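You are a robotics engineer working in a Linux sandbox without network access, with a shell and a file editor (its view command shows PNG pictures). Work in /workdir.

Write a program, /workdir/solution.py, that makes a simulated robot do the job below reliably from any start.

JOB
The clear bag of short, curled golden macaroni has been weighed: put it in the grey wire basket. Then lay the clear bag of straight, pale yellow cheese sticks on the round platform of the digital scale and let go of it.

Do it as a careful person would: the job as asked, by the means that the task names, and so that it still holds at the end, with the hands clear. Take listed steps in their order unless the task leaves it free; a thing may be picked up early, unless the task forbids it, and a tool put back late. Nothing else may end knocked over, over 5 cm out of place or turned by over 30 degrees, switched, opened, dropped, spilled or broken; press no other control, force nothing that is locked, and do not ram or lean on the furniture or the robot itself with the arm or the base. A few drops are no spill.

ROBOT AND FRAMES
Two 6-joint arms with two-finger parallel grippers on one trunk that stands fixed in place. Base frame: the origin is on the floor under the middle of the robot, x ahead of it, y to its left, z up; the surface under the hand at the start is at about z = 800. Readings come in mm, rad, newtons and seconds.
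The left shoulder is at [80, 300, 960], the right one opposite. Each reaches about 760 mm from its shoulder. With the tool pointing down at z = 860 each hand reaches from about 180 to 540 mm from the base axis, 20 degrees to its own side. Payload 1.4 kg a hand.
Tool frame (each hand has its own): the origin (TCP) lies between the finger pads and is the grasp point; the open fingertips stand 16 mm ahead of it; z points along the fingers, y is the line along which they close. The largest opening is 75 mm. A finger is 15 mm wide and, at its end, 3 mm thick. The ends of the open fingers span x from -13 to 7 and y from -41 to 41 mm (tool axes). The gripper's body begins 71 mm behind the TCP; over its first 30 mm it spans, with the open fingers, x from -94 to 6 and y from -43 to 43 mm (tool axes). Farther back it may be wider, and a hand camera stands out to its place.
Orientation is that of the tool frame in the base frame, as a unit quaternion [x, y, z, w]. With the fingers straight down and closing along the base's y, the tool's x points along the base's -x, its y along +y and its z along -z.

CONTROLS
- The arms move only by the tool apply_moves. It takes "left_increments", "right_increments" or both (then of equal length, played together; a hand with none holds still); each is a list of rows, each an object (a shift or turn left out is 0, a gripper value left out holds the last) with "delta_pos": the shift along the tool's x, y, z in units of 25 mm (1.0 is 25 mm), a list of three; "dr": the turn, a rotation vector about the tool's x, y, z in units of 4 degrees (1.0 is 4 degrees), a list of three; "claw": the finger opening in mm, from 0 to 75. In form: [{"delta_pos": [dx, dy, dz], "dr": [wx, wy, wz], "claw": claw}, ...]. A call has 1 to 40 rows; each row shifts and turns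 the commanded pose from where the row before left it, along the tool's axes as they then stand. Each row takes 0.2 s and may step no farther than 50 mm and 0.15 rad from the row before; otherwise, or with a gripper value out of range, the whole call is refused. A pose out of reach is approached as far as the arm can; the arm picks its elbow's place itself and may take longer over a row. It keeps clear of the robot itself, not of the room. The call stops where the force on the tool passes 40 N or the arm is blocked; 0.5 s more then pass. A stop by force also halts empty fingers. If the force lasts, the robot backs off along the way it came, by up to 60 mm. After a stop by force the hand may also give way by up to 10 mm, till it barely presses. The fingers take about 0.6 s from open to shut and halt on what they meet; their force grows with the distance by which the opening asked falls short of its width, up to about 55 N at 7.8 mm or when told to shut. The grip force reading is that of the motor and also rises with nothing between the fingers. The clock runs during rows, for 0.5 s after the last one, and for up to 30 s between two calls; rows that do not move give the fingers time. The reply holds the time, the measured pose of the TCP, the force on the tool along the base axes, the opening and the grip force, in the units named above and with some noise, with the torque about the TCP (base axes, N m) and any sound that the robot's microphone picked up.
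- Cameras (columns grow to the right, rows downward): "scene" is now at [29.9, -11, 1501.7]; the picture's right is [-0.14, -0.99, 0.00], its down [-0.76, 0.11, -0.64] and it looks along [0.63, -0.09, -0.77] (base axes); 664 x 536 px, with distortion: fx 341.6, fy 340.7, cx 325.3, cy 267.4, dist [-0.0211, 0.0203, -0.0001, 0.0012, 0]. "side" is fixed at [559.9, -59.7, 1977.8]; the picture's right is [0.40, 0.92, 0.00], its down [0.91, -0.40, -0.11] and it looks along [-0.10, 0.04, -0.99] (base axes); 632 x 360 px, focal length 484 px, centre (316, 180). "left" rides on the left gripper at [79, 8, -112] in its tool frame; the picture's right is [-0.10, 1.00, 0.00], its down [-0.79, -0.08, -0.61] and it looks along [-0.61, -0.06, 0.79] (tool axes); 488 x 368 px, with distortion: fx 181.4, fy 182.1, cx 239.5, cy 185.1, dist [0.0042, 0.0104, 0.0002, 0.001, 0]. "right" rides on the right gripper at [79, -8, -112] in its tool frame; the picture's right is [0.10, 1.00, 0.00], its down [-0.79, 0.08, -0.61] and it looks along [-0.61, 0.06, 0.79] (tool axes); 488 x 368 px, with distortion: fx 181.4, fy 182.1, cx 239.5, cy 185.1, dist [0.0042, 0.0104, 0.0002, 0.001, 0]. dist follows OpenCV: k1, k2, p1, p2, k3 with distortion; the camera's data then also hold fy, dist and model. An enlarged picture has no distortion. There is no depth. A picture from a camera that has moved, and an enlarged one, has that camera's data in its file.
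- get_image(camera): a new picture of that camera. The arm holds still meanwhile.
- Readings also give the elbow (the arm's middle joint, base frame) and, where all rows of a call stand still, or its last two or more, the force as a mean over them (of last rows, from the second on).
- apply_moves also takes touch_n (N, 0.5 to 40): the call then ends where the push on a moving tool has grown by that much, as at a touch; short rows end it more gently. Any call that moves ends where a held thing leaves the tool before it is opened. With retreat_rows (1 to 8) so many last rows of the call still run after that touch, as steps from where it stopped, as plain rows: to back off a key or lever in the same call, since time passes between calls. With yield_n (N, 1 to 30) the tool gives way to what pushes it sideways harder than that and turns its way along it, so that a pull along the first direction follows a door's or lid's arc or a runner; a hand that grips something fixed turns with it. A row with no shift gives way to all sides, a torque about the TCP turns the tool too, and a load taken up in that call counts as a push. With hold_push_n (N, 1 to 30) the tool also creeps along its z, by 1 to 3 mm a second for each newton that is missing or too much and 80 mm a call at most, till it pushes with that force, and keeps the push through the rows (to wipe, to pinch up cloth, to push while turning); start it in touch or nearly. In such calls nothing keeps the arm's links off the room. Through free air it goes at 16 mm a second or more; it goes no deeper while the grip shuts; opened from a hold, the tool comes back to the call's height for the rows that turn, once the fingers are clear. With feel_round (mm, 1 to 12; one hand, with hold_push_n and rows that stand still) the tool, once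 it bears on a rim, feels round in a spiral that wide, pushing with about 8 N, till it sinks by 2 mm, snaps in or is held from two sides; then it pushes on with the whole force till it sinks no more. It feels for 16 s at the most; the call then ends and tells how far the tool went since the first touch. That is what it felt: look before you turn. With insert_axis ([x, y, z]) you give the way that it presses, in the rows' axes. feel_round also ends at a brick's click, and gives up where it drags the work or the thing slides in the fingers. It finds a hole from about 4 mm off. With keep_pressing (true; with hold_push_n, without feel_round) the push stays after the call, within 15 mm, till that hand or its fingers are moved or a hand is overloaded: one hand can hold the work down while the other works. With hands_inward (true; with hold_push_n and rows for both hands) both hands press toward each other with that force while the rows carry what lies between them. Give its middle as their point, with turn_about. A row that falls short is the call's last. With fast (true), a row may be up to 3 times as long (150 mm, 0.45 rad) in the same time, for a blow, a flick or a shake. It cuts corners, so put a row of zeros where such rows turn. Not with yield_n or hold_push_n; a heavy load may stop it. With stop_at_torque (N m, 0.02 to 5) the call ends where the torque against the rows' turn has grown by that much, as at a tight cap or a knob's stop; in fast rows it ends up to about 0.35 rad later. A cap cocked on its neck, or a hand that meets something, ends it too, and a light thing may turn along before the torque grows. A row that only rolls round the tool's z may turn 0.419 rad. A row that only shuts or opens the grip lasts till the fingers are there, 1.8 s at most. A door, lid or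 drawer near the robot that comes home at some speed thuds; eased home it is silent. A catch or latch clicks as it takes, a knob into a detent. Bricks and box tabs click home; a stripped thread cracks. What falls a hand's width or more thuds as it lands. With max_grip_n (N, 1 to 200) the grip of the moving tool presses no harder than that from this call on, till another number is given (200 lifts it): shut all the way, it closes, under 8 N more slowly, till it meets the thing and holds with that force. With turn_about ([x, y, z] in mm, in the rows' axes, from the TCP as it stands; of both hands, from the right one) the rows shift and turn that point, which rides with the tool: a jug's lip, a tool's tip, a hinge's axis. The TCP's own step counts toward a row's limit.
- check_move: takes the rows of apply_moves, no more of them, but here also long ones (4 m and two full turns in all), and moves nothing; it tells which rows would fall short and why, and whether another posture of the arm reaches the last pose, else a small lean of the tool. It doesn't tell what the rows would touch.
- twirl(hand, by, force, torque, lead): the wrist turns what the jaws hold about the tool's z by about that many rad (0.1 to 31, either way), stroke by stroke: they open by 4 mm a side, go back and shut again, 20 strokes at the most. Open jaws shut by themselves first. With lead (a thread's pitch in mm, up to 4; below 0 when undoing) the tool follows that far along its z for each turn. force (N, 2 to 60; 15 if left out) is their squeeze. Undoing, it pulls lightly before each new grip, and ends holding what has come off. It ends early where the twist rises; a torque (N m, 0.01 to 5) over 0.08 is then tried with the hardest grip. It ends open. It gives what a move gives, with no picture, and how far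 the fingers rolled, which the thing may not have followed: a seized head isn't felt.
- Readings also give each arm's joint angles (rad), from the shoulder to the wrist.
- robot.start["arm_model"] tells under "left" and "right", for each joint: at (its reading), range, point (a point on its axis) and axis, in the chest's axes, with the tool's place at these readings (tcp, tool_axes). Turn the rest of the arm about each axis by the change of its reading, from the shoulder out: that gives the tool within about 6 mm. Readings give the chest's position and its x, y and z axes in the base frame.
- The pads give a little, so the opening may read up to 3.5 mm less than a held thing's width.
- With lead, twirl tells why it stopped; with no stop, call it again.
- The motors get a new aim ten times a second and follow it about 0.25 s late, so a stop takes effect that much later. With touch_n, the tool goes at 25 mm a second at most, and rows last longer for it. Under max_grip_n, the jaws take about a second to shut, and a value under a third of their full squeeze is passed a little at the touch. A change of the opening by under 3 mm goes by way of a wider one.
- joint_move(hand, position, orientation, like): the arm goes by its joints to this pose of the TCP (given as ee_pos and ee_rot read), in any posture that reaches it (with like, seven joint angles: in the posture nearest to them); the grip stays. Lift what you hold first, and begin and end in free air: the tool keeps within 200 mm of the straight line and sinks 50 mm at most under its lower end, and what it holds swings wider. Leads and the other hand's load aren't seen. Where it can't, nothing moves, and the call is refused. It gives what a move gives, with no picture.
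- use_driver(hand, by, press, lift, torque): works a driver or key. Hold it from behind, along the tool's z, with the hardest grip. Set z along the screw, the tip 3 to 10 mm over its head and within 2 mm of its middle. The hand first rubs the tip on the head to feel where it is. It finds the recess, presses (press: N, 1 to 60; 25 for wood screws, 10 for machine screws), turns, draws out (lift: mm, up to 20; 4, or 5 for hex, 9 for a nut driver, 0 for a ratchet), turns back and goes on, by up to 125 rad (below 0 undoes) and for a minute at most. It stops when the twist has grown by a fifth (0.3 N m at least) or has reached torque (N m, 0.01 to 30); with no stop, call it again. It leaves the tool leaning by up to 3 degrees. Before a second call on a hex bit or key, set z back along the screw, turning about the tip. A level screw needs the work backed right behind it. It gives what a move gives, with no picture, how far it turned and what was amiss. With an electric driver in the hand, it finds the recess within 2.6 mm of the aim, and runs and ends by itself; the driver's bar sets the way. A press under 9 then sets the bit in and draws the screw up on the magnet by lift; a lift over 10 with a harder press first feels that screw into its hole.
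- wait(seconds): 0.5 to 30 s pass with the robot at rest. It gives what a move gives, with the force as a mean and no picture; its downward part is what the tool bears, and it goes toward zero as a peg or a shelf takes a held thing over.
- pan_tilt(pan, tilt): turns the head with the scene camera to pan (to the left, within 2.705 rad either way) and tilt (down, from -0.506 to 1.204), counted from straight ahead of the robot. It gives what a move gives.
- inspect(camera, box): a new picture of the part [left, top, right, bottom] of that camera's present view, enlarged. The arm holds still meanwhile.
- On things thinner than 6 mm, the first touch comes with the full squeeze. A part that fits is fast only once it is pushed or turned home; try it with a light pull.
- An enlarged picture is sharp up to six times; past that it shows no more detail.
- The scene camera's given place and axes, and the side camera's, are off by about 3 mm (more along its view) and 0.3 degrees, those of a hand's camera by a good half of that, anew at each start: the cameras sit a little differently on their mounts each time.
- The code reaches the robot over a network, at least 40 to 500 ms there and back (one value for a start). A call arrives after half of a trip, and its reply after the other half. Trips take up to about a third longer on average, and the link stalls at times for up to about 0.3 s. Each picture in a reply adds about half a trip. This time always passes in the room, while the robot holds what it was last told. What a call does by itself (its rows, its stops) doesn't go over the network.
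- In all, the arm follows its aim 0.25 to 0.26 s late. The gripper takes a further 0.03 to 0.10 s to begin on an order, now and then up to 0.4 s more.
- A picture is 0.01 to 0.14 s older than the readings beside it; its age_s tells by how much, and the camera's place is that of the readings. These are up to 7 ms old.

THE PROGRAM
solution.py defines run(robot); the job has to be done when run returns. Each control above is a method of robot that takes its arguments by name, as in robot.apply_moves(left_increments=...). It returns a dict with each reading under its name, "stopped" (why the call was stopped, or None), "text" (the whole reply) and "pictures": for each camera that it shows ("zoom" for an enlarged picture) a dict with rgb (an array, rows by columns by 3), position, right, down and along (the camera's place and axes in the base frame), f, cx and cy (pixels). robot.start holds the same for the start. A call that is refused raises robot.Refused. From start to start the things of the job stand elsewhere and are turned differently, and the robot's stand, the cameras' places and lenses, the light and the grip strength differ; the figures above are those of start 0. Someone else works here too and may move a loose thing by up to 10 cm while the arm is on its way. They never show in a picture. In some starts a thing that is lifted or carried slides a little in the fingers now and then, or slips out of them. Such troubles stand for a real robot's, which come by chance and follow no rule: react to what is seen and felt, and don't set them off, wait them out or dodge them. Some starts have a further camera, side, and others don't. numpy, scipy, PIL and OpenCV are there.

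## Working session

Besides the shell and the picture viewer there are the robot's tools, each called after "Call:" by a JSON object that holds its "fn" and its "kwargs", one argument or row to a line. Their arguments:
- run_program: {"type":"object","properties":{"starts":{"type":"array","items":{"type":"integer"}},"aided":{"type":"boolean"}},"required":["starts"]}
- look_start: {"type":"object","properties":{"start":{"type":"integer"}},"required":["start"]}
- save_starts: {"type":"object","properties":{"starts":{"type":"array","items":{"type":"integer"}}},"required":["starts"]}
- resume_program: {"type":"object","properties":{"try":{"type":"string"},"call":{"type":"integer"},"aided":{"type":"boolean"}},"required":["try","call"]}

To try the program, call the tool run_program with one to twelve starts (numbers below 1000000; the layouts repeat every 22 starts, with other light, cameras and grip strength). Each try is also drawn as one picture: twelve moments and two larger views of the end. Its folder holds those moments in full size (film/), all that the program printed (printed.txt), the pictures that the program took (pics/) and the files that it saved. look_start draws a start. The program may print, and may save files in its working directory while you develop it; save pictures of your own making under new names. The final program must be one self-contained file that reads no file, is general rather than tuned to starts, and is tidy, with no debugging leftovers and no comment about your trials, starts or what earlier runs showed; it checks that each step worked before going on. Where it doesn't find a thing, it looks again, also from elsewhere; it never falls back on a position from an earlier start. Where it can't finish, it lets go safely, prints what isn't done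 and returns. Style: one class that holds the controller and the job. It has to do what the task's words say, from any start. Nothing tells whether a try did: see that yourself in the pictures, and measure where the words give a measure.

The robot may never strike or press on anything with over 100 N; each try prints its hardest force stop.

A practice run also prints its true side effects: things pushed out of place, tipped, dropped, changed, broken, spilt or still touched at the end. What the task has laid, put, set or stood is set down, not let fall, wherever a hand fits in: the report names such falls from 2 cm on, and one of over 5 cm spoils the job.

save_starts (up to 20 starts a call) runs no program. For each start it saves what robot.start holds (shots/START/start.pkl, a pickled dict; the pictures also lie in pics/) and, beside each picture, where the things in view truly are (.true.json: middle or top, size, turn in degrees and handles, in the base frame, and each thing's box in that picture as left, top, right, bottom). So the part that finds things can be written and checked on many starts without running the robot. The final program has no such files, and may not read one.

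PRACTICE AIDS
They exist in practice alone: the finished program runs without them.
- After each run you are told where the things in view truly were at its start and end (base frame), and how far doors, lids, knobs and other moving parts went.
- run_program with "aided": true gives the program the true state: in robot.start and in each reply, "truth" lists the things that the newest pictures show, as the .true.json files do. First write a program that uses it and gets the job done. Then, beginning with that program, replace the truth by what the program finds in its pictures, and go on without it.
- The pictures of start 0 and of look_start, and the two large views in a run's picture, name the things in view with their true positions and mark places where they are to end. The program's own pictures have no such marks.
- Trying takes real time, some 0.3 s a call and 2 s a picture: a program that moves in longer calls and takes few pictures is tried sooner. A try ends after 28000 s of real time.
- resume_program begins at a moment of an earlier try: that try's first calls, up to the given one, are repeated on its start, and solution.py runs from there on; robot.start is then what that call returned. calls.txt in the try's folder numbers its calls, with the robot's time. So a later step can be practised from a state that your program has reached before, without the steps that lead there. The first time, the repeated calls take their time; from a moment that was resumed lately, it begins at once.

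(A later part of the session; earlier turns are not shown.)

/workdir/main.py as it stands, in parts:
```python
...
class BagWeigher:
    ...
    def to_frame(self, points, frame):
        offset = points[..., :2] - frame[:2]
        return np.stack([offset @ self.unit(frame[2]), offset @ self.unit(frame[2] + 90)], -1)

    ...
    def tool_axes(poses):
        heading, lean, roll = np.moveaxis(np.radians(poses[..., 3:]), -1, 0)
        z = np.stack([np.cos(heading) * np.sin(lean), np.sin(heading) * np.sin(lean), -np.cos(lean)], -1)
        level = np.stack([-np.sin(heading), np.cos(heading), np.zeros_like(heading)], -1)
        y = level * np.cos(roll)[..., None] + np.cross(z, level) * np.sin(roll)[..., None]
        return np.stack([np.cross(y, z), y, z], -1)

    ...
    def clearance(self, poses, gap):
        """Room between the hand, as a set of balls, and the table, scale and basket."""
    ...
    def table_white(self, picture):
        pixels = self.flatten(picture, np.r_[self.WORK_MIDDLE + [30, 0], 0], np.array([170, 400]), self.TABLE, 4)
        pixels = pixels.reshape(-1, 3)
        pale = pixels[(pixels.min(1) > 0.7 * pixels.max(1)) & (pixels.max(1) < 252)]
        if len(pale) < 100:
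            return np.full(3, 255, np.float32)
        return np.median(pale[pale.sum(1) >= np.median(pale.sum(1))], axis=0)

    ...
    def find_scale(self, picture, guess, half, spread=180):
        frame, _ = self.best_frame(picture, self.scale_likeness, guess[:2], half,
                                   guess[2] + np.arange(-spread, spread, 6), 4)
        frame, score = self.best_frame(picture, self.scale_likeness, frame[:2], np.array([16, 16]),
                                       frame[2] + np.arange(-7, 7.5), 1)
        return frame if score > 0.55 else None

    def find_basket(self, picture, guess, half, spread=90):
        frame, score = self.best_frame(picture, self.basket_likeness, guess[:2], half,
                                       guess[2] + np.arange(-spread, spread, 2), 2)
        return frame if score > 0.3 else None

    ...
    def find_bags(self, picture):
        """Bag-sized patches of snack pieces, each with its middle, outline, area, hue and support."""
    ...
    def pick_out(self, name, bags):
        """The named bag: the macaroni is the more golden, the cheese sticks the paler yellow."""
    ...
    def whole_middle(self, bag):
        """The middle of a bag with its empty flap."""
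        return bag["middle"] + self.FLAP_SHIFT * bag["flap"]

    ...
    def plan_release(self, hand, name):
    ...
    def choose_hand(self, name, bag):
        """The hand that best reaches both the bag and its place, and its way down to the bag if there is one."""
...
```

Call:
{"fn": "run_program", "kwargs": {
  "starts": [220,221,222,223,224,225,226,227,228,229,230],
  "aided": false
}}

```text
start 220: the program ran to its end; ended at 152 s after 91 calls; force stops 0; side effects: none; picture: runs/037_start220/film.png
truly, at the start (base frame, mm): macaroni snack bag middle [565.0, 59.0, 851.0], turned -90.0 degrees; delivery basket middle [510.0, -180.0, 875.0], turned 0.0 degrees; cheese stick bag middle [680.0, 353.0, 813.0], turned 51.0 degrees; round scale platform middle [550.0, 50.0, 831.0], turned -90.0 degrees; round flowered jar middle [569.0, -568.0, 886.0], turned 110.0 degrees; bucket lid middle [572.0, -572.0, 981.0], turned -90.0 degrees; power key middle [450.0, 31.0, 826.0], slid to -0.0 (shut 0.0, open 2.0); digital scale middle [520.0, 50.0, 814.0], turned -90.0 degrees; see-through lid middle [663.0, -391.0, 806.0], turned -42.0 degrees; tare key middle [450.0, 8.0, 826.0], slid to -0.0 (shut 0.0, open 2.0); spiral cracker middle [771.0, -347.0, 878.0], turned -118.0 degrees; spiral cracker middle [778.0, -375.0, 870.0], turned -113.0 degrees; snack label middle [765.0, 147.0, 809.0], turned -80.0 degrees; spiral cracker middle [784.0, -362.0, 899.0], turned -104.0 degrees; spiral cracker middle [789.0, -399.0, 893.0], turned 24.0 degrees; spiral cracker middle [787.0, -373.0, 844.0], turned 129.0 degrees
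truly, at the end (base frame, mm): macaroni snack bag middle [463.0, -136.0, 820.0]; delivery basket middle [472.0, -125.0, 875.0], turned 0.0 degrees; cheese stick bag middle [553.0, 61.0, 848.0]; round scale platform middle [549.0, 50.0, 831.0], turned -91.0 degrees; bucket lid middle [572.0, -572.0, 981.0], turned -90.0 degrees; round flowered jar middle [569.0, -568.0, 886.0], turned 110.0 degrees; see-through lid middle [663.0, -391.0, 806.0], turned -42.0 degrees
truly, parts that move: power key slides from 0 (shut) to 2 (open) mm: -0 at the start, -0 to -0 on the way, -0 at the end; tare key slides from 0 (shut) to 2 (open) mm: -0 at the start, -0 to -0 on the way, -0 at the end; tape roll turns from 0 (shut) to 360 (open) degrees: 0 at the start, 0 to 0 on the way, 0 at the end; second bag cabinet drawer slides from 0 (shut) to 455 (open) mm: 0 at the start, 0 to 0 on the way, 0 at the end
Done: the macaroni bag is in the basket and the cheese stick bag lies on the scale.

start 221: the program ran to its end; ended at 183 s after 120 calls; force stops 0; side effects: none; picture: runs/037_start221/film.png
truly, at the start (base frame, mm): macaroni snack bag middle [565.0, -41.0, 851.0], turned -90.0 degrees; delivery basket middle [510.0, -280.0, 875.0], turned 0.0 degrees; cheese stick bag middle [504.0, 193.0, 813.0], turned 63.0 degrees; round scale platform middle [550.0, -50.0, 831.0], turned -90.0 degrees; tare key middle [450.0, -92.0, 826.0], slid to -0.0 (shut 0.0, open 2.0); power key middle [450.0, -69.0, 826.0], slid to -0.0 (shut 0.0, open 2.0); digital scale middle [520.0, -50.0, 814.0], turned -90.0 degrees; spiral cracker middle [711.0, -265.0, 816.0], turned -80.0 degrees; see-through lid middle [663.0, -491.0, 806.0], turned -42.0 degrees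; spiral cracker middle [733.0, -262.0, 823.0], turned 29.0 degrees; spiral cracker middle [758.0, -311.0, 816.0], turned -5.0 degrees; spiral cracker middle [762.0, -285.0, 821.0], turned -20.0 degrees; spiral cracker middle [762.0, -261.0, 816.0], turned 10.0 degrees; spiral cracker middle [786.0, -279.0, 827.0], turned 5.0 degrees; spiral cracker middle [771.0, -447.0, 878.0], turned -118.0 degrees; round flowered jar middle [569.0, -668.0, 886.0], turned 110.0 degrees
truly, at the end (base frame, mm): macaroni snack bag middle [507.0, -280.0, 817.0]; delivery basket middle [510.0, -280.0, 875.0], turned 0.0 degrees; cheese stick bag middle [550.0, -44.0, 847.0]; round scale platform middle [551.0, -49.0, 831.0], turned -85.0 degrees; bucket lid middle [572.0, -672.0, 981.0], turned -90.0 degrees; round flowered jar middle [569.0, -668.0, 886.0], turned 110.0 degrees; tare key middle [450.0, -92.0, 826.0], slid to -0.0 (shut 0.0, open 2.0); see-through lid middle [663.0, -491.0, 806.0], turned -42.0 degrees; power key middle [450.0, -69.0, 826.0], slid to -0.0 (shut 0.0, open 2.0)
truly, parts that move: tare key slides from 0 (shut) to 2 (open) mm: -0 at the start, -0 to -0 on the way, -0 at the end; power key slides from 0 (shut) to 2 (open) mm: -0 at the start, -0 to -0 on the way, -0 at the end; tape roll turns from 0 (shut) to 360 (open) degrees: 0 at the start, 0 to 0 on the way, 0 at the end; second bag cabinet drawer slides from 0 (shut) to 455 (open) mm: 0 at the start, 0 to 0 on the way, 0 at the end
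Done: the macaroni bag is in the basket and the cheese stick bag lies on the scale.

start 222: the program ran to its end; ended at 230 s after 153 calls; force stops 0; side effects: none; picture: runs/037_start222/film.png
truly, at the start (base frame, mm): macaroni snack bag middle [565.0, 9.0, 851.0], turned -90.0 degrees; delivery basket middle [510.0, -230.0, 875.0], turned 0.0 degrees; cheese stick bag middle [518.0, 264.0, 813.0], turned -12.0 degrees; round scale platform middle [550.0, 0.0, 831.0], turned -90.0 degrees; tare key middle [450.0, -42.0, 826.0], slid to -0.0 (shut 0.0, open 2.0); power key middle [450.0, -19.0, 826.0], slid to -0.0 (shut 0.0, open 2.0); digital scale middle [520.0, 0.0, 814.0], turned -90.0 degrees; spiral cracker middle [711.0, -215.0, 816.0], turned -80.0 degrees; spiral cracker middle [733.0, -212.0, 823.0], turned 29.0 degrees; see-through lid middle [663.0, -441.0, 806.0], turned -42.0 degrees; spiral cracker middle [758.0, -261.0, 816.0], turned -5.0 degrees; spiral cracker middle [762.0, -235.0, 821.0], turned -20.0 degrees; spiral cracker middle [762.0, -211.0, 816.0], turned 10.0 degrees; cracker crumb middle [745.0, -376.0, 803.0], turned -90.0 degrees; spiral cracker middle [786.0, -229.0, 827.0], turned 5.0 degrees; zip bag bundle middle [797.0, -259.0, 806.0], turned -91.0 degrees
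truly, at the end (base frame, mm): macaroni snack bag middle [506.0, -226.0, 818.0]; delivery basket middle [510.0, -230.0, 875.0], turned 0.0 degrees; cheese stick bag middle [551.0, 3.0, 848.0]; round scale platform middle [551.0, 0.0, 831.0], turned -92.0 degrees; bucket lid middle [572.0, -622.0, 981.0], turned -90.0 degrees; round flowered jar middle [569.0, -618.0, 886.0], turned 110.0 degrees; see-through lid middle [663.0, -441.0, 806.0], turned -42.0 degrees
truly, parts that move: tare key slides from 0 (shut) to 2 (open) mm: -0 at the start, -0 to -0 on the way, -0 at the end; power key slides from 0 (shut) to 2 (open) mm: -0 at the start, -0 to -0 on the way, -0 at the end; tape roll turns from 0 (shut) to 360 (open) degrees: 0 at the start, 0 to 0 on the way, 0 at the end; second bag cabinet drawer slides from 0 (shut) to 455 (open) mm: 0 at the start, 0 to 0 on the way, 0 at the end
Done: the macaroni bag is in the basket and the cheese stick bag lies on the scale.

start 223: the program ran to its end; ended at 214 s after 130 calls; force stops 0; side effects: none; picture: runs/037_start223/film.png
truly, at the start (base frame, mm): macaroni snack bag middle [565.0, 59.0, 851.0], turned -90.0 degrees; delivery basket middle [510.0, -180.0, 875.0], turned 0.0 degrees; cheese stick bag middle [502.0, 362.0, 813.0], turned 42.0 degrees; round scale platform middle [550.0, 50.0, 831.0], turned -90.0 degrees; round flowered jar middle [569.0, -568.0, 886.0], turned 110.0 degrees; bucket lid middle [572.0, -572.0, 981.0], turned -90.0 degrees; power key middle [450.0, 31.0, 826.0], slid to -0.0 (shut 0.0, open 2.0); digital scale middle [520.0, 50.0, 814.0], turned -90.0 degrees; see-through lid middle [663.0, -391.0, 806.0], turned -42.0 degrees; tare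 key middle [450.0, 8.0, 826.0], slid to -0.0 (shut 0.0, open 2.0); spiral cracker middle [771.0, -347.0, 878.0], turned -118.0 degrees; spiral cracker middle [778.0, -375.0, 870.0], turned -113.0 degrees; snack label middle [765.0, 147.0, 809.0], turned -80.0 degrees; spiral cracker middle [784.0, -362.0, 899.0], turned -104.0 degrees; spiral cracker middle [787.0, -373.0, 844.0], turned 129.0 degrees; spiral cracker middle [789.0, -399.0, 893.0], turned 24.0 degrees
truly, at the end (base frame, mm): macaroni snack bag middle [463.0, -159.0, 818.0]; delivery basket middle [474.0, -137.0, 875.0], turned 0.0 degrees; cheese stick bag middle [549.0, 49.0, 847.0]; round scale platform middle [550.0, 51.0, 831.0], turned -89.0 degrees; bucket lid middle [572.0, -572.0, 981.0], turned -90.0 degrees; round flowered jar middle [569.0, -568.0, 886.0], turned 110.0 degrees; see-through lid middle [663.0, -391.0, 806.0], turned -42.0 degrees
truly, parts that move: power key slides from 0 (shut) to 2 (open) mm: -0 at the start, -0 to -0 on the way, -0 at the end; tare key slides from 0 (shut) to 2 (open) mm: -0 at the start, -0 to -0 on the way, -0 at the end; tape roll turns from 0 (shut) to 360 (open) degrees: 0 at the start, 0 to 0 on the way, 0 at the end; second bag cabinet drawer slides from 0 (shut) to 455 (open) mm: 0 at the start, 0 to 0 on the way, 0 at the end
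Done: the macaroni bag is in the basket and the cheese stick bag lies on the scale.

start 224: the program ran to its end; ended at 221 s after 150 calls; force stops 0; side effects: none; picture: runs/037_start224/film.png
truly, at the start (base frame, mm): macaroni snack bag middle [515.0, 9.0, 851.0], turned -90.0 degrees; delivery basket middle [460.0, -230.0, 875.0], turned 0.0 degrees; cheese stick bag middle [503.0, 233.0, 813.0], turned 52.0 degrees; round scale platform middle [500.0, 0.0, 831.0], turned -90.0 degrees; tare key middle [400.0, -42.0, 826.0], slid to -0.0 (shut 0.0, open 2.0); power key middle [400.0, -19.0, 826.0], slid to -0.0 (shut 0.0, open 2.0); digital scale middle [470.0, 0.0, 814.0], turned -90.0 degrees; spiral cracker middle [661.0, -215.0, 816.0], turned -80.0 degrees; spiral cracker middle [683.0, -212.0, 823.0], turned 29.0 degrees; see-through lid middle [613.0, -441.0, 806.0], turned -42.0 degrees; spiral cracker middle [708.0, -261.0, 816.0], turned -5.0 degrees; spiral cracker middle [712.0, -235.0, 821.0], turned -20.0 degrees; spiral cracker middle [712.0, -211.0, 816.0], turned 10.0 degrees; cracker crumb middle [695.0, -376.0, 803.0], turned -90.0 degrees; spiral cracker middle [736.0, -229.0, 827.0], turned 5.0 degrees; zip bag bundle middle [747.0, -259.0, 806.0], turned -91.0 degrees
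truly, at the end (base frame, mm): macaroni snack bag middle [465.0, -184.0, 819.0]; delivery basket middle [472.0, -171.0, 875.0], turned 0.0 degrees; cheese stick bag middle [512.0, 209.0, 810.0]; round scale platform middle [499.0, 0.0, 831.0], turned -90.0 degrees; bucket lid middle [522.0, -622.0, 981.0], turned -90.0 degrees; round flowered jar middle [519.0, -618.0, 886.0], turned 110.0 degrees; see-through lid middle [613.0, -441.0, 806.0], turned -42.0 degrees; tare key middle [401.0, -42.0, 826.0], slid to -0.0 (shut 0.0, open 2.0)
truly, parts that move: tare key slides from 0 (shut) to 2 (open) mm: -0 at the start, -0 to -0 on the way, -0 at the end; power key slides from 0 (shut) to 2 (open) mm: -0 at the start, -0 to -0 on the way, -0 at the end; tape roll turns from 0 (shut) to 360 (open) degrees: 0 at the start, 0 to 0 on the way, 0 at the end; second bag cabinet drawer slides from 0 (shut) to 455 (open) mm: 0 at the start, 0 to 0 on the way, 0 at the end
Not done: lay the cheese stick bag on the scale (the place for the cheese stick bag is out of reach).

start 225: the program ran to its end; ended at 144 s after 84 calls; force stops 0; side effects: none; picture: runs/037_start225/film.png
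truly, at the start (base frame, mm): macaroni snack bag middle [565.0, 9.0, 851.0], turned -90.0 degrees; delivery basket middle [510.0, -230.0, 875.0], turned 0.0 degrees; cheese stick bag middle [588.0, 212.0, 813.0], turned -130.0 degrees; round scale platform middle [550.0, 0.0, 831.0], turned -90.0 degrees; tare key middle [450.0, -42.0, 826.0], slid to -0.0 (shut 0.0, open 2.0); power key middle [450.0, -19.0, 826.0], slid to -0.0 (shut 0.0, open 2.0); digital scale middle [520.0, 0.0, 814.0], turned -90.0 degrees; spiral cracker middle [711.0, -215.0, 816.0], turned -80.0 degrees; spiral cracker middle [733.0, -212.0, 823.0], turned 29.0 degrees; see-through lid middle [663.0, -441.0, 806.0], turned -42.0 degrees; spiral cracker middle [758.0, -261.0, 816.0], turned -5.0 degrees; spiral cracker middle [762.0, -235.0, 821.0], turned -20.0 degrees; spiral cracker middle [762.0, -211.0, 816.0], turned 10.0 degrees; spiral cracker middle [786.0, -229.0, 827.0], turned 5.0 degrees; zip bag bundle middle [797.0, -259.0, 806.0], turned -91.0 degrees; spiral cracker middle [771.0, -397.0, 878.0], turned -118.0 degrees
truly, at the end (base frame, mm): macaroni snack bag middle [511.0, -246.0, 817.0]; delivery basket middle [510.0, -230.0, 875.0], turned 0.0 degrees; cheese stick bag middle [568.0, 7.0, 847.0]; round scale platform middle [550.0, 1.0, 831.0], turned -90.0 degrees; bucket lid middle [572.0, -622.0, 981.0], turned -90.0 degrees; round flowered jar middle [569.0, -618.0, 886.0], turned 110.0 degrees; see-through lid middle [663.0, -441.0, 806.0], turned -42.0 degrees
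truly, parts that move: tare key slides from 0 (shut) to 2 (open) mm: -0 at the start, -0 to -0 on the way, -0 at the end; power key slides from 0 (shut) to 2 (open) mm: -0 at the start, -0 to -0 on the way, -0 at the end; tape roll turns from 0 (shut) to 360 (open) degrees: 0 at the start, 0 to 0 on the way, 0 at the end; second bag cabinet drawer slides from 0 (shut) to 455 (open) mm: 0 at the start, 0 to 0 on the way, 0 at the end
Done: the macaroni bag is in the basket and the cheese stick bag lies on the scale.

start 226: the program ran to its end; ended at 227 s after 133 calls; force stops 0; side effects: none; picture: runs/037_start226/film.png
truly, at the start (base frame, mm): macaroni snack bag middle [615.0, 9.0, 851.0], turned -90.0 degrees; delivery basket middle [561.0, -230.0, 875.0], turned 0.0 degrees; cheese stick bag middle [596.0, 169.0, 813.0], turned 10.0 degrees; round scale platform middle [600.0, 0.0, 831.0], turned -90.0 degrees; tare key middle [500.0, -42.0, 826.0], slid to -0.0 (shut 0.0, open 2.0); power key middle [500.0, -19.0, 826.0], slid to -0.0 (shut 0.0, open 2.0); digital scale middle [570.0, 0.0, 814.0], turned -90.0 degrees; see-through lid middle [713.0, -441.0, 806.0], turned -42.0 degrees; round flowered jar middle [619.0, -618.0, 886.0], turned 110.0 degrees
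truly, at the end (base frame, mm): macaroni snack bag middle [614.0, -239.0, 817.0]; delivery basket middle [561.0, -230.0, 875.0], turned 0.0 degrees; cheese stick bag middle [603.0, 0.0, 852.0]; round scale platform middle [601.0, 1.0, 831.0], turned -89.0 degrees; bucket lid middle [622.0, -622.0, 981.0], turned -90.0 degrees; round flowered jar middle [619.0, -618.0, 886.0], turned 110.0 degrees
truly, parts that move: tare key slides from 0 (shut) to 2 (open) mm: -0 at the start, -0 to -0 on the way, -0 at the end; power key slides from 0 (shut) to 2 (open) mm: -0 at the start, -0 to -0 on the way, -0 at the end; tape roll turns from 0 (shut) to 360 (open) degrees: 0 at the start, 0 to 0 on the way, 0 at the end; second bag cabinet drawer slides from 0 (shut) to 455 (open) mm: 0 at the start, 0 to 0 on the way, 0 at the end
Done: the macaroni bag is in the basket and the cheese stick bag lies on the scale.

start 227: the program ran to its end; ended at 129 s after 80 calls; force stops 0; side effects: none; picture: runs/037_start227/film.png
truly, at the start (base frame, mm): macaroni snack bag middle [565.0, 9.0, 851.0], turned -90.0 degrees; delivery basket middle [510.0, -230.0, 875.0], turned 0.0 degrees; cheese stick bag middle [514.0, 293.0, 813.0], turned -24.0 degrees; round scale platform middle [550.0, 0.0, 831.0], turned -90.0 degrees; tare key middle [450.0, -42.0, 826.0], slid to -0.0 (shut 0.0, open 2.0); power key middle [450.0, -19.0, 826.0], slid to -0.0 (shut 0.0, open 2.0); digital scale middle [520.0, 0.0, 814.0], turned -90.0 degrees; spiral cracker middle [711.0, -215.0, 816.0], turned -80.0 degrees; spiral cracker middle [733.0, -212.0, 823.0], turned 29.0 degrees; see-through lid middle [663.0, -441.0, 806.0], turned -42.0 degrees; spiral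 cracker middle [758.0, -261.0, 816.0], turned -5.0 degrees; spiral cracker middle [762.0, -235.0, 821.0], turned -20.0 degrees; spiral cracker middle [762.0, -211.0, 816.0], turned 10.0 degrees; spiral cracker middle [786.0, -229.0, 827.0], turned 5.0 degrees; zip bag bundle middle [797.0, -259.0, 806.0], turned -91.0 degrees; spiral cracker middle [771.0, -397.0, 878.0], turned -118.0 degrees
truly, at the end (base frame, mm): macaroni snack bag middle [505.0, -224.0, 819.0]; delivery basket middle [510.0, -230.0, 875.0], turned 0.0 degrees; cheese stick bag middle [559.0, 11.0, 847.0]; round scale platform middle [550.0, 0.0, 831.0], turned -89.0 degrees; bucket lid middle [572.0, -622.0, 981.0], turned -90.0 degrees; round flowered jar middle [569.0, -618.0, 886.0], turned 110.0 degrees; see-through lid middle [663.0, -441.0, 806.0], turned -42.0 degrees
truly, parts that move: tare key slides from 0 (shut) to 2 (open) mm: -0 at the start, -0 to -0 on the way, -0 at the end; power key slides from 0 (shut) to 2 (open) mm: -0 at the start, -0 to -0 on the way, -0 at the end; tape roll turns from 0 (shut) to 360 (open) degrees: 0 at the start, 0 to 0 on the way, 0 at the end; second bag cabinet drawer slides from 0 (shut) to 455 (open) mm: 0 at the start, 0 to 0 on the way, 0 at the end
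Done: the macaroni bag is in the basket and the cheese stick bag lies on the scale.

start 228: the program ran to its end; ended at 177 s after 116 calls; force stops 0; side effects: none; picture: runs/037_start228/film.png
truly, at the start (base frame, mm): macaroni snack bag middle [565.0, 9.0, 851.0], turned -90.0 degrees; delivery basket middle [510.0, -230.0, 875.0], turned 0.0 degrees; cheese stick bag middle [512.0, 246.0, 813.0], turned -55.0 degrees; round scale platform middle [550.0, 0.0, 831.0], turned -90.0 degrees; tare key middle [450.0, -42.0, 826.0], slid to -0.0 (shut 0.0, open 2.0); power key middle [450.0, -19.0, 826.0], slid to -0.0 (shut 0.0, open 2.0); digital scale middle [520.0, 0.0, 814.0], turned -90.0 degrees; spiral cracker middle [711.0, -215.0, 816.0], turned -80.0 degrees; spiral cracker middle [733.0, -212.0, 823.0], turned 29.0 degrees; see-through lid middle [663.0, -441.0, 806.0], turned -42.0 degrees; spiral cracker middle [758.0, -261.0, 816.0], turned -5.0 degrees; spiral cracker middle [762.0, -235.0, 821.0], turned -20.0 degrees; spiral cracker middle [762.0, -211.0, 816.0], turned 10.0 degrees; spiral cracker middle [786.0, -229.0, 827.0], turned 5.0 degrees; zip bag bundle middle [797.0, -259.0, 806.0], turned -91.0 degrees; spiral cracker middle [771.0, -397.0, 878.0], turned -118.0 degrees
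truly, at the end (base frame, mm): macaroni snack bag middle [500.0, -211.0, 818.0]; delivery basket middle [510.0, -230.0, 875.0], turned 0.0 degrees; cheese stick bag middle [556.0, -3.0, 846.0]; round scale platform middle [550.0, 0.0, 831.0], turned -87.0 degrees; bucket lid middle [572.0, -622.0, 981.0], turned -90.0 degrees; round flowered jar middle [569.0, -618.0, 886.0], turned 110.0 degrees; see-through lid middle [663.0, -441.0, 806.0], turned -42.0 degrees
truly, parts that move: tare key slides from 0 (shut) to 2 (open) mm: -0 at the start, -0 to -0 on the way, -0 at the end; power key slides from 0 (shut) to 2 (open) mm: -0 at the start, -0 to -0 on the way, -0 at the end; tape roll turns from 0 (shut) to 360 (open) degrees: 0 at the start, 0 to 0 on the way, 0 at the end; second bag cabinet drawer slides from 0 (shut) to 455 (open) mm: 0 at the start, 0 to 0 on the way, 0 at the end
Done: the macaroni bag is in the basket and the cheese stick bag lies on the scale.

start 229: the program ran to its end; ended at 173 s after 120 calls; force stops 0; side effects: none; picture: runs/037_start229/film.png
truly, at the start (base frame, mm): macaroni snack bag middle [615.0, 9.0, 851.0], turned -90.0 degrees; delivery basket middle [560.0, -230.0, 875.0], turned 0.0 degrees; cheese stick bag middle [660.0, 212.0, 813.0], turned -70.0 degrees; round scale platform middle [600.0, 0.0, 831.0], turned -90.0 degrees; tare key middle [500.0, -42.0, 826.0], slid to -0.0 (shut 0.0, open 2.0); power key middle [500.0, -19.0, 826.0], slid to -0.0 (shut 0.0, open 2.0); digital scale middle [570.0, 0.0, 814.0], turned -90.0 degrees; see-through lid middle [713.0, -441.0, 806.0], turned -42.0 degrees; round flowered jar middle [619.0, -618.0, 886.0], turned 110.0 degrees
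truly, at the end (base frame, mm): macaroni snack bag middle [597.0, -225.0, 819.0]; delivery basket middle [560.0, -230.0, 875.0], turned 0.0 degrees; cheese stick bag middle [594.0, 4.0, 846.0]; round scale platform middle [600.0, 1.0, 831.0], turned -94.0 degrees; bucket lid middle [622.0, -622.0, 981.0], turned -90.0 degrees; round flowered jar middle [619.0, -618.0, 886.0], turned 110.0 degrees
truly, parts that move: tare key slides from 0 (shut) to 2 (open) mm: -0 at the start, -0 to -0 on the way, -0 at the end; power key slides from 0 (shut) to 2 (open) mm: -0 at the start, -0 to -0 on the way, -0 at the end; second bag cabinet drawer slides from 0 (shut) to 455 (open) mm: 0 at the start, 0 to 0 on the way, 0 at the end; tape roll turns from 0 (shut) to 360 (open) degrees: 0 at the start, 0 to 0 on the way, 0 at the end
Done: the macaroni bag is in the basket and the cheese stick bag lies on the scale.

start 230: the program ran to its end; ended at 217 s after 124 calls; force stops 0; side effects: none; picture: runs/037_start230/film.png
truly, at the start (base frame, mm): macaroni snack bag middle [615.0, 59.0, 851.0], turned -90.0 degrees; delivery basket middle [560.0, -180.0, 875.0], turned 0.0 degrees; cheese stick bag middle [567.0, 238.0, 813.0], turned -92.0 degrees; round scale platform middle [600.0, 50.0, 831.0], turned -90.0 degrees; power key middle [500.0, 31.0, 826.0], slid to -0.0 (shut 0.0, open 2.0); digital scale middle [570.0, 50.0, 814.0], turned -90.0 degrees; tare key middle [500.0, 8.0, 826.0], slid to -0.0 (shut 0.0, open 2.0); round flowered jar middle [619.0, -568.0, 886.0], turned 110.0 degrees; see-through lid middle [713.0, -391.0, 806.0], turned -42.0 degrees; bucket lid middle [622.0, -572.0, 981.0], turned -90.0 degrees
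truly, at the end (base frame, mm): macaroni snack bag middle [627.0, -135.0, 819.0]; delivery basket middle [581.0, -128.0, 875.0], turned 0.0 degrees; cheese stick bag middle [623.0, 55.0, 849.0]; round scale platform middle [600.0, 51.0, 831.0], turned -93.0 degrees; bucket lid middle [622.0, -572.0, 981.0], turned -90.0 degrees; round flowered jar middle [619.0, -568.0, 886.0], turned 110.0 degrees
truly, parts that move: power key slides from 0 (shut) to 2 (open) mm: -0 at the start, -0 to -0 on the way, -0 at the end; tare key slides from 0 (shut) to 2 (open) mm: -0 at the start, -0 to -0 on the way, -0 at the end; tape roll turns from 0 (shut) to 360 (open) degrees: 0 at the start, 0 to 0 on the way, 0 at the end; second bag cabinet drawer slides from 0 (shut) to 455 (open) mm: 0 at the start, 0 to 0 on the way, 0 at the end
Done: the macaroni bag is in the basket and the cheese stick bag lies on the scale.
```

View /workdir/runs/037_start224/film.png

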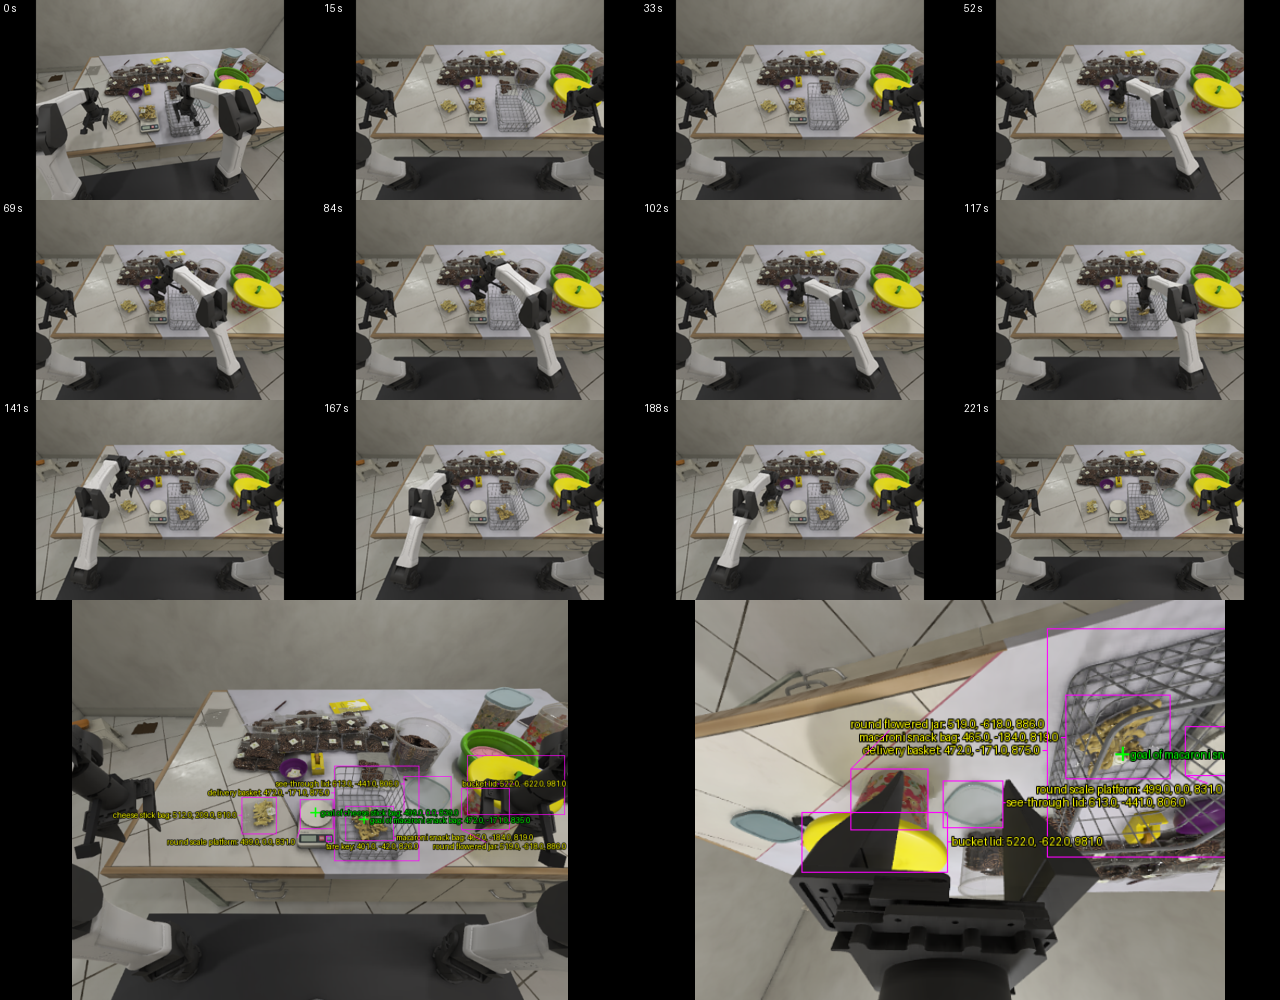

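```bash
cd /workdir && cat runs/037_start224/printed.txt; cut -c1-200 runs/037_start224/calls.txt | sed -n 1,160p; ls runs/037_start224 runs/037_start224/pics | head -100; cat when.py; cat lib.py; cat dev.py
```

```text
Not done: lay the cheese stick bag on the scale (the place for the cheese stick bag is out of reach).
1 1.2 s pan_tilt
2 1.2 s get_image
3 4.0 s apply_moves
4 5.0 s apply_moves
5 7.7 s apply_moves
6 8.6 s apply_moves
7 11.4 s apply_moves
8 14.6 s apply_moves
9 14.6 s inspect
10 19.4 s apply_moves
11 23.2 s apply_moves
12 23.3 s inspect
13 28.0 s apply_moves
14 28.1 s inspect
15 32.6 s apply_moves
16 37.6 s apply_moves
17 37.6 s inspect
18 39.5 s apply_moves
19 40.5 s apply_moves
20 41.5 s apply_moves
21 42.4 s apply_moves
22 43.4 s apply_moves
23 44.4 s apply_moves
24 45.3 s apply_moves
25 46.3 s apply_moves
26 47.2 s apply_moves
27 48.2 s apply_moves
28 52.4 s apply_moves
29 55.3 s apply_moves
30 56.3 s apply_moves
31 57.8 s apply_moves
32 58.7 s apply_moves
33 59.7 s apply_moves
34 60.7 s apply_moves
35 61.6 s apply_moves
36 63.0 s apply_moves
37 64.4 s apply_moves
38 64.4 s get_image
39 65.8 s apply_moves
40 65.9 s get_image
41 67.3 s apply_moves
42 67.3 s get_image
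43 68.8 s apply_moves
44 68.8 s get_image
45 69.7 s apply_moves
46 75.0 s apply_moves
47 75.1 s inspect
48 79.4 s apply_moves
49 84.3 s apply_moves
50 86.2 s apply_moves
51 87.2 s apply_moves
52 88.1 s apply_moves
53 89.1 s apply_moves
54 90.1 s apply_moves
55 91.0 s apply_moves
56 92.0 s apply_moves
57 93.0 s apply_moves
58 93.9 s apply_moves
59 94.9 s apply_moves
60 95.8 s apply_moves
61 96.8 s apply_moves
62 101.6 s apply_moves
63 105.1 s apply_moves
64 110.8 s apply_moves
65 110.8 s inspect
66 114.0 s apply_moves
67 114.9 s apply_moves
68 116.4 s apply_moves
69 117.4 s apply_moves
70 118.3 s apply_moves
71 119.3 s apply_moves
72 121.1 s apply_moves
73 122.9 s apply_moves
74 122.9 s get_image
75 124.3 s apply_moves
76 124.4 s get_image
77 125.8 s apply_moves
78 125.9 s get_image
79 127.3 s apply_moves
80 127.3 s get_image
81 130.4 s apply_moves
82 133.2 s apply_moves
83 133.2 s inspect
84 135.1 s inspect
85 138.1 s apply_moves
86 141.1 s apply_moves
87 141.1 s inspect
88 143.0 s apply_moves
89 144.1 s apply_moves
90 145.0 s apply_moves
91 146.0 s apply_moves
92 146.9 s apply_moves
93 148.2 s apply_moves
94 149.1 s apply_moves
95 150.1 s apply_moves
96 151.1 s apply_moves
97 152.0 s apply_moves
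98 153.0 s apply_moves
99 157.5 s apply_moves
100 161.1 s apply_moves
101 161.8 s apply_moves
102 162.8 s apply_moves
103 163.8 s apply_moves
104 164.7 s apply_moves
105 165.7 s apply_moves
106 166.6 s apply_moves
107 168.4 s apply_moves
108 169.7 s apply_moves
109 169.8 s get_image
110 171.2 s apply_moves
111 171.2 s get_image
112 172.6 s apply_moves
113 172.7 s get_image
114 174.1 s apply_moves
115 174.2 s get_image
116 175.0 s apply_moves
117 178.3 s apply_moves
118 178.4 s inspect
119 181.3 s apply_moves
120 184.5 s apply_moves
121 184.6 s inspect
122 186.4 s apply_moves
123 187.4 s apply_moves
124 188.4 s apply_moves
125 189.3 s apply_moves
126 190.3 s apply_moves
127 191.2 s apply_moves
128 192.2 s apply_moves
129 193.1 s apply_moves
130 194.1 s apply_moves
131 195.1 s apply_moves
132 199.4 s apply_moves
133 202.4 s apply_moves
134 203.4 s apply_moves
135 204.3 s apply_moves
136 205.3 s apply_moves
137 206.2 s apply_moves
138 207.2 s apply_moves
139 208.2 s apply_moves
140 209.9 s apply_moves
141 211.7 s apply_moves
142 211.8 s get_image
143 213.3 s apply_moves
144 213.3 s get_image
145 214.7 s apply_moves
146 214.8 s get_image
147 216.2 s apply_moves
148 216.2 s get_image
149 217.0 s apply_moves
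150 220.8 s apply_moves
runs/037_start224:
calls.txt
film
film.png
pics
printed.txt
solution.py

runs/037_start224/pics:
000_left.json
000_left.png
000_right.json
000_right.png
000_scene.json
000_scene.png
000_side.json
000_side.png
002_scene.json
002_scene.png
011_zoom.json
011_zoom.png
015_zoom.json
015_zoom.png
017_zoom.json
017_zoom.png
021_zoom.json
021_zoom.png
047_right.json
047_right.png
049_right.json
049_right.png
051_right.json
051_right.png
054_right.json
054_right.png
058_zoom.json
058_zoom.png
081_zoom.json
081_zoom.png
091_right.json
091_right.png
094_right.json
094_right.png
096_right.json
096_right.png
098_right.json
098_right.png
102_zoom.json
102_zoom.png
103_zoom.json
103_zoom.png
107_zoom.json
107_zoom.png
132_left.json
132_left.png
134_left.json
134_left.png
136_left.json
136_left.png
138_left.json
138_left.png
142_zoom.json
142_zoom.png
145_zoom.json
145_zoom.png
169_left.json
169_left.png
171_left.json
171_left.png
173_left.json
173_left.png
175_left.json
175_left.png
import sys,glob,json,os,numpy as np,cv2
from PIL import Image
from main import BagWeigher as B
np.set_printoptions(precision=0,suppress=True)
for d in sys.argv[1:]:
    j=B.__new__(B); print(d); w=None
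    for f in sorted(glob.glob(f'runs/{d}/pics/*_zoom.png'))[:5]:
        p={k:np.array(v) if isinstance(v,list) else v for k,v in json.load(open(f[:-3]+'json')).items()}
        p['rgb']=cv2.GaussianBlur(np.array(Image.open(f).convert('RGB')).astype(np.float32),(0,0),.6)
        w=j.table_white(p) if w is None else w; p['rgb']/=w
        print('  ',os.path.basename(f),j.find_basket(p,np.array([520,-200,0.]),np.array([120,120]),10))
import numpy as np, cv2
from scipy.spatial.transform import Rotation as Rot, Slerp
np.set_printoptions(precision=1,suppress=True,linewidth=160)
def ori(az,tilt,roll=0):
    R0=np.diag([-1.,1,-1])
    return Rot.from_euler('z',az,degrees=True).as_matrix()@Rot.from_euler('y',-tilt,degrees=True).as_matrix()@R0@Rot.from_euler('z',roll,degrees=True).as_matrix()
class C:
    def __init__(s,robot):
        s.robot=robot; s.r=robot.start; s.cams=dict(robot.start.get('pictures',{}))
        s.truth={}; s.take(robot.start)
        s.cmd={h:s.pose(h) for h in ('left','right')}
    def take(s,r):
        if 'left_ee_pos' in r: s.r=r
        for t in r.get('truth',[]): s.truth[t['name']]=t
        for k,v in r.get('pictures',{}).items(): s.cams[k]=v
        return r
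    def pose(s,h): return np.array(s.r[h+'_ee_pos'],float),Rot.from_quat(s.r[h+'_ee_rot']).as_matrix()
    def rep(s,h,tag=''):
        p,R=s.pose(h); pc,Rc=s.cmd[h]
        ex=[l for l in s.r['text'].split('\n') if not l.split(':')[0] in ('time_s','chest position','chest axes','head pan, tilt') and not l.startswith(('left_','right_','left joints','right joints'))]
        print(f"[{s.r['time_s']:.1f}] {tag} {h} p{p} err{p-pc} rot{np.degrees(Rot.from_matrix(R@Rc.T).as_rotvec())} F{np.array(s.r[h+'_ft_force'])} gap {s.r[h+'_finger_gap']} gf {s.r[h+'_finger_force']}",[e[:90] for e in ex])
    def rows(s,h,p,R,step=30,rstep=.12,claw=None):
        p0,R0=s.cmd[h]; rv=Rot.from_matrix(R0.T@R).as_rotvec()
        n=max(1,int(np.ceil(max(np.linalg.norm(p-p0)/step,np.linalg.norm(rv)/rstep))))
        out=[]
        for i in range(n):
            Ri=R0@Rot.from_rotvec(rv*i/n).as_matrix()
            row={'delta_pos':(Ri.T@(p-p0)/n/25).tolist(),'dr':(np.degrees(rv/n)/4).tolist()}
            if claw is not None: row['claw']=claw
            out.append(row)
        s.cmd[h]=(np.array(p,float),R)
        return out
    def go(s,h,p,R=None,step=30,claw=None,tag='',**kw):
        R=s.cmd[h][1] if R is None else R
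        rows=s.rows(h,np.array(p,float),R,step,claw=claw)
        for i in range(0,len(rows),40):
            r=s.take(s.robot.apply_moves(**{h+'_increments':rows[i:i+40]},**kw))
            if r['stopped']: break
        s.rep(h,tag)
        if r['stopped']: s.cmd[h]=s.pose(h)
        return r
    def claw(s,h,w,n=3,**kw):
        r=s.take(s.robot.apply_moves(**{h+'_increments':[{'claw':w}]*n},**kw)); s.rep(h,'claw')
        if r['stopped']: s.cmd[h]=s.pose(h)
        return r
    def px(s,p,c):
        c=s.cams[c] if isinstance(c,str) else c
        d=np.array(p)-c['position']; z=d@c['along']
        return np.array([c['cx']+c['f']*(d@c['right'])/z, c['cy']+c['f']*(d@c['down'])/z])
    def zoom(s,cam,p,mm=130):
        c=s.cams[cam]; u,v=s.px(p,c); w=mm*c['f']/((np.array(p)-c['position'])@c['along']); H,W=c['rgb'].shape[:2]; h=w*H/W
        return s.take(s.robot.inspect(camera=cam,box=[int(max(0,u-w)),int(max(0,v-h)),int(min(W,u+w)),int(min(H,v+h))]))['pictures']['zoom']
    def pic(s,cam): return s.take(s.robot.get_image(camera=cam))['pictures'][cam]
    def tr(s,*names):
        for k,t in s.truth.items():
            if any(k.startswith(n) for n in names): print('    ',{a:b for a,b in t.items() if a!='box'})

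import pickle, sys, inspect as _inspect
np.set_printoptions(precision=1,suppress=True,linewidth=200)
class Spy:
    def __init__(s,robot):
        s.robot=robot; s.start=robot.start; s.Refused=robot.Refused; s.log=[]; s.f=open('detail.txt','w'); s.job=None; s.T={}; s.n=0
        s.see(robot.start)
    def see(s,r):
        for t in r.get('truth') or []:
            n=t['name']
            if n[:4] in('maca','chee','deli','digi'):
                c=np.array(t['centre']); o=s.T.get(n)
                if o is None or np.linalg.norm(c-o)>6:
                    s.T[n]=c; print('      T',n[:4],c,t.get('yaw',''),'lowcorner %d top %d'%(min(k[2] for k in t['corners']),t['top_z']) if 'corners' in t else '',file=s.f)
    def __getattr__(s,name):
        def call(**kw):
            r=getattr(s.robot,name)(**kw); s.n+=1
            tag='/'.join([f.function for f in _inspect.stack(0)[1:7] if f.function not in('send','follow','run','put_away','<module>')][:2][::-1])
            for k,v in r.get('pictures',{}).items(): s.log.append(dict(cam=k,pic=v,truth=r.get('truth'),tag=tag,n=s.n))
            if name=='apply_moves':
                h='left' if 'left_increments' in kw else 'right'; pc=s.job.command[h][0]; p=np.array(r[h+'_ee_pos'])
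                print(f"{s.n} [{r['time_s']:.0f}] {tag} {h[0]} p{p} e{p-pc} ori{s.job.pose[h][3:]} F{np.array(r[h+'_ft_force']).round().astype(int)} gap {r[h+'_finger_gap']} gf {r[h+'_finger_force']}",(r['stopped'] or '')[:110],'OUTOFREACH' if 'out of reach' in r['text'] else '',[l for l in r['text'].split('\n') if 'sound' in l or 'hear' in l] or '',file=s.f,flush=True)
            else: print(s.n,name,tag,file=s.f)
            s.see(r); return r
        return call
def run(robot):
    spy=Spy(robot); j=BagWeigher(spy); spy.job=j
    vary(j,spy)
    def wrap(n):
        fn=getattr(j,n)
        def g(*a,**k):
            r=fn(*a,**k)
            sh=lambda r:{a:(round(b,1) if isinstance(b,float) else b) for a,b in r.items() if a!='outline'} if isinstance(r,dict) else r
            txt=r
            if n=='plan_descent' and r is not None: txt=f'{r[0]} {r[-1]} room {j.clearance(r,a[5]).min():.0f}'
            if n=='best_frame':
                if a[-1]!=1 and len(a[-2])!=9: return r
                txt=(r[0],round(float(r[1]),2))
            if n=='find_bags': txt=[sh(b) for b in r]
            print('    >',n,sh(txt),file=spy.f,flush=True); return r
        setattr(j,n,g)
    for n in('plan_descent','best_frame','find_bags','unchanged','stays_behind','holding','in_place','touch_down','place_has_moved','pick_up'): wrap(n)
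    try: j.run()
    finally: pickle.dump(spy.log,open('log.pkl','wb'))

def vary(j,spy):
    import random
    rng=random.Random(str(j.state['left_ee_pos'])+str(j.state['right_ee_pos'])); fn=j.put_away
    def g(name):
        if VARY: j.GRIP_N,j.PRESS_N=rng.choice(VARY)
        print('    # COND',name[:4],j.GRIP_N,j.PRESS_N,file=spy.f); return fn(name)
    j.put_away=g
VARY=[]
```

```bash
cd /workdir && ls shots | head -40 | tr '\n' ' '; cat > rep224.py <<'E'
import sys,glob,json,os,pickle,numpy as np,cv2
from PIL import Image
from main import BagWeigher as B
np.set_printoptions(precision=1,suppress=True,linewidth=160)
class R: pass
r=R(); r.start=pickle.load(open('shots/4/start.pkl','rb'))
j=B(r)
def load(f):
    p={k:np.array(v) if isinstance(v,list) else v for k,v in json.load(open(f[:-3]+'json')).items()}
    p['rgb']=cv2.GaussianBlur(np.array(Image.open(f).convert('RGB')).astype(np.float32),(0,0),.6); return p
d='runs/037_start224/pics/'
w=j.table_white(load(d+'011_zoom.png'))
for n in ('102','103','142'):
    p=load(d+n+'_zoom.png'); p['rgb']/=w
    s=j.find_scale(p,np.r_[j.WORK_MIDDLE,0],j.WORK_HALF-80); b=j.find_basket(p,np.r_[j.WORK_MIDDLE,0],j.WORK_HALF-100)
    print(n,s,b)
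    if s is None or b is None: continue
    j.scale,j.basket=s,b
    bag=j.pick_out(j.CHEESE,j.find_bags(p)); print({k:v for k,v in bag.items() if k!='outline'})
    j.pinched_at=np.zeros(2)
    for h in j.SIDE:
        way=j.plan_release(h,j.CHEESE); print(h,None if way is None else (way[-1],j.clearance(way,75).min()))
    hand,way=j.choose_hand(j.CHEESE,bag); print(hand,way[-1])
    spot=way[-1,:3]+j.FINGERTIP*j.tool_axes(way[-1])[:,2]
    j.pinched_at=j.to_frame(spot,np.r_[j.whole_middle(bag),way[-1,3]]); print('pinched_at',j.pinched_at)
    way=j.plan_release(hand,j.CHEESE); print('release',None if way is None else (way[-1],j.clearance(way,75).min()))
E
python rep224.py
```

```text
0 1 10 11 12 13 14 15 16 17 18 19 2 20 21 3 4 5 6 7 8 9 102 [500.  -3.   0.] [ 470. -174.    0.]
{'middle': array([515. , 212.5]), 'area': np.int64(7892), 'support': 800.0, 'hue': 49.45107650756836, 'flap': array([-0.8,  0.6])}
left (array([ 501.6,    4.3,  852. , -102.1,   34. ,    0. ]), np.float64(12.353156483687588))
right (array([499.1,  -7.9, 852. ,  79. ,  22. ,   0. ]), np.float64(11.631305269656977))
left [515.  212.5 816.  -10.9   0.    0. ]
pinched_at [13.1 -7.2]
release None
103 [500.  -3.   0.] [ 470. -174.    0.]
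{'middle': array([515. , 212.6]), 'area': np.int64(7876), 'support': 800.0, 'hue': 49.49599838256836, 'flap': array([-0.8,  0.6])}
left (array([ 501.6,    4.3,  852. , -102.1,   34. ,    0. ]), np.float64(12.353156483687588))
right (array([499.1,  -7.9, 852. ,  79. ,  22. ,   0. ]), np.float64(11.631305269656977))
left [515.  212.6 816.  -10.9   0.    0. ]
pinched_at [13.1 -7.2]
release None
142 [500.  -3.   0.] [ 470. -174.    0.]
{'middle': array([517.6, 188.4]), 'area': np.int64(6176), 'support': 800.0, 'hue': 49.51447677612305, 'flap': array([-0.3,  1. ])}
left (array([ 501.6,    4.3,  852. , -102.1,   34. ,    0. ]), np.float64(12.353156483687588))
right (array([499.1,  -7.9, 852. ,  79. ,  22. ,   0. ]), np.float64(11.631305269656977))
left [517.6 188.4 816.  -13.7   2.    0. ]
pinched_at [  8.4 -12.8]
release None
```

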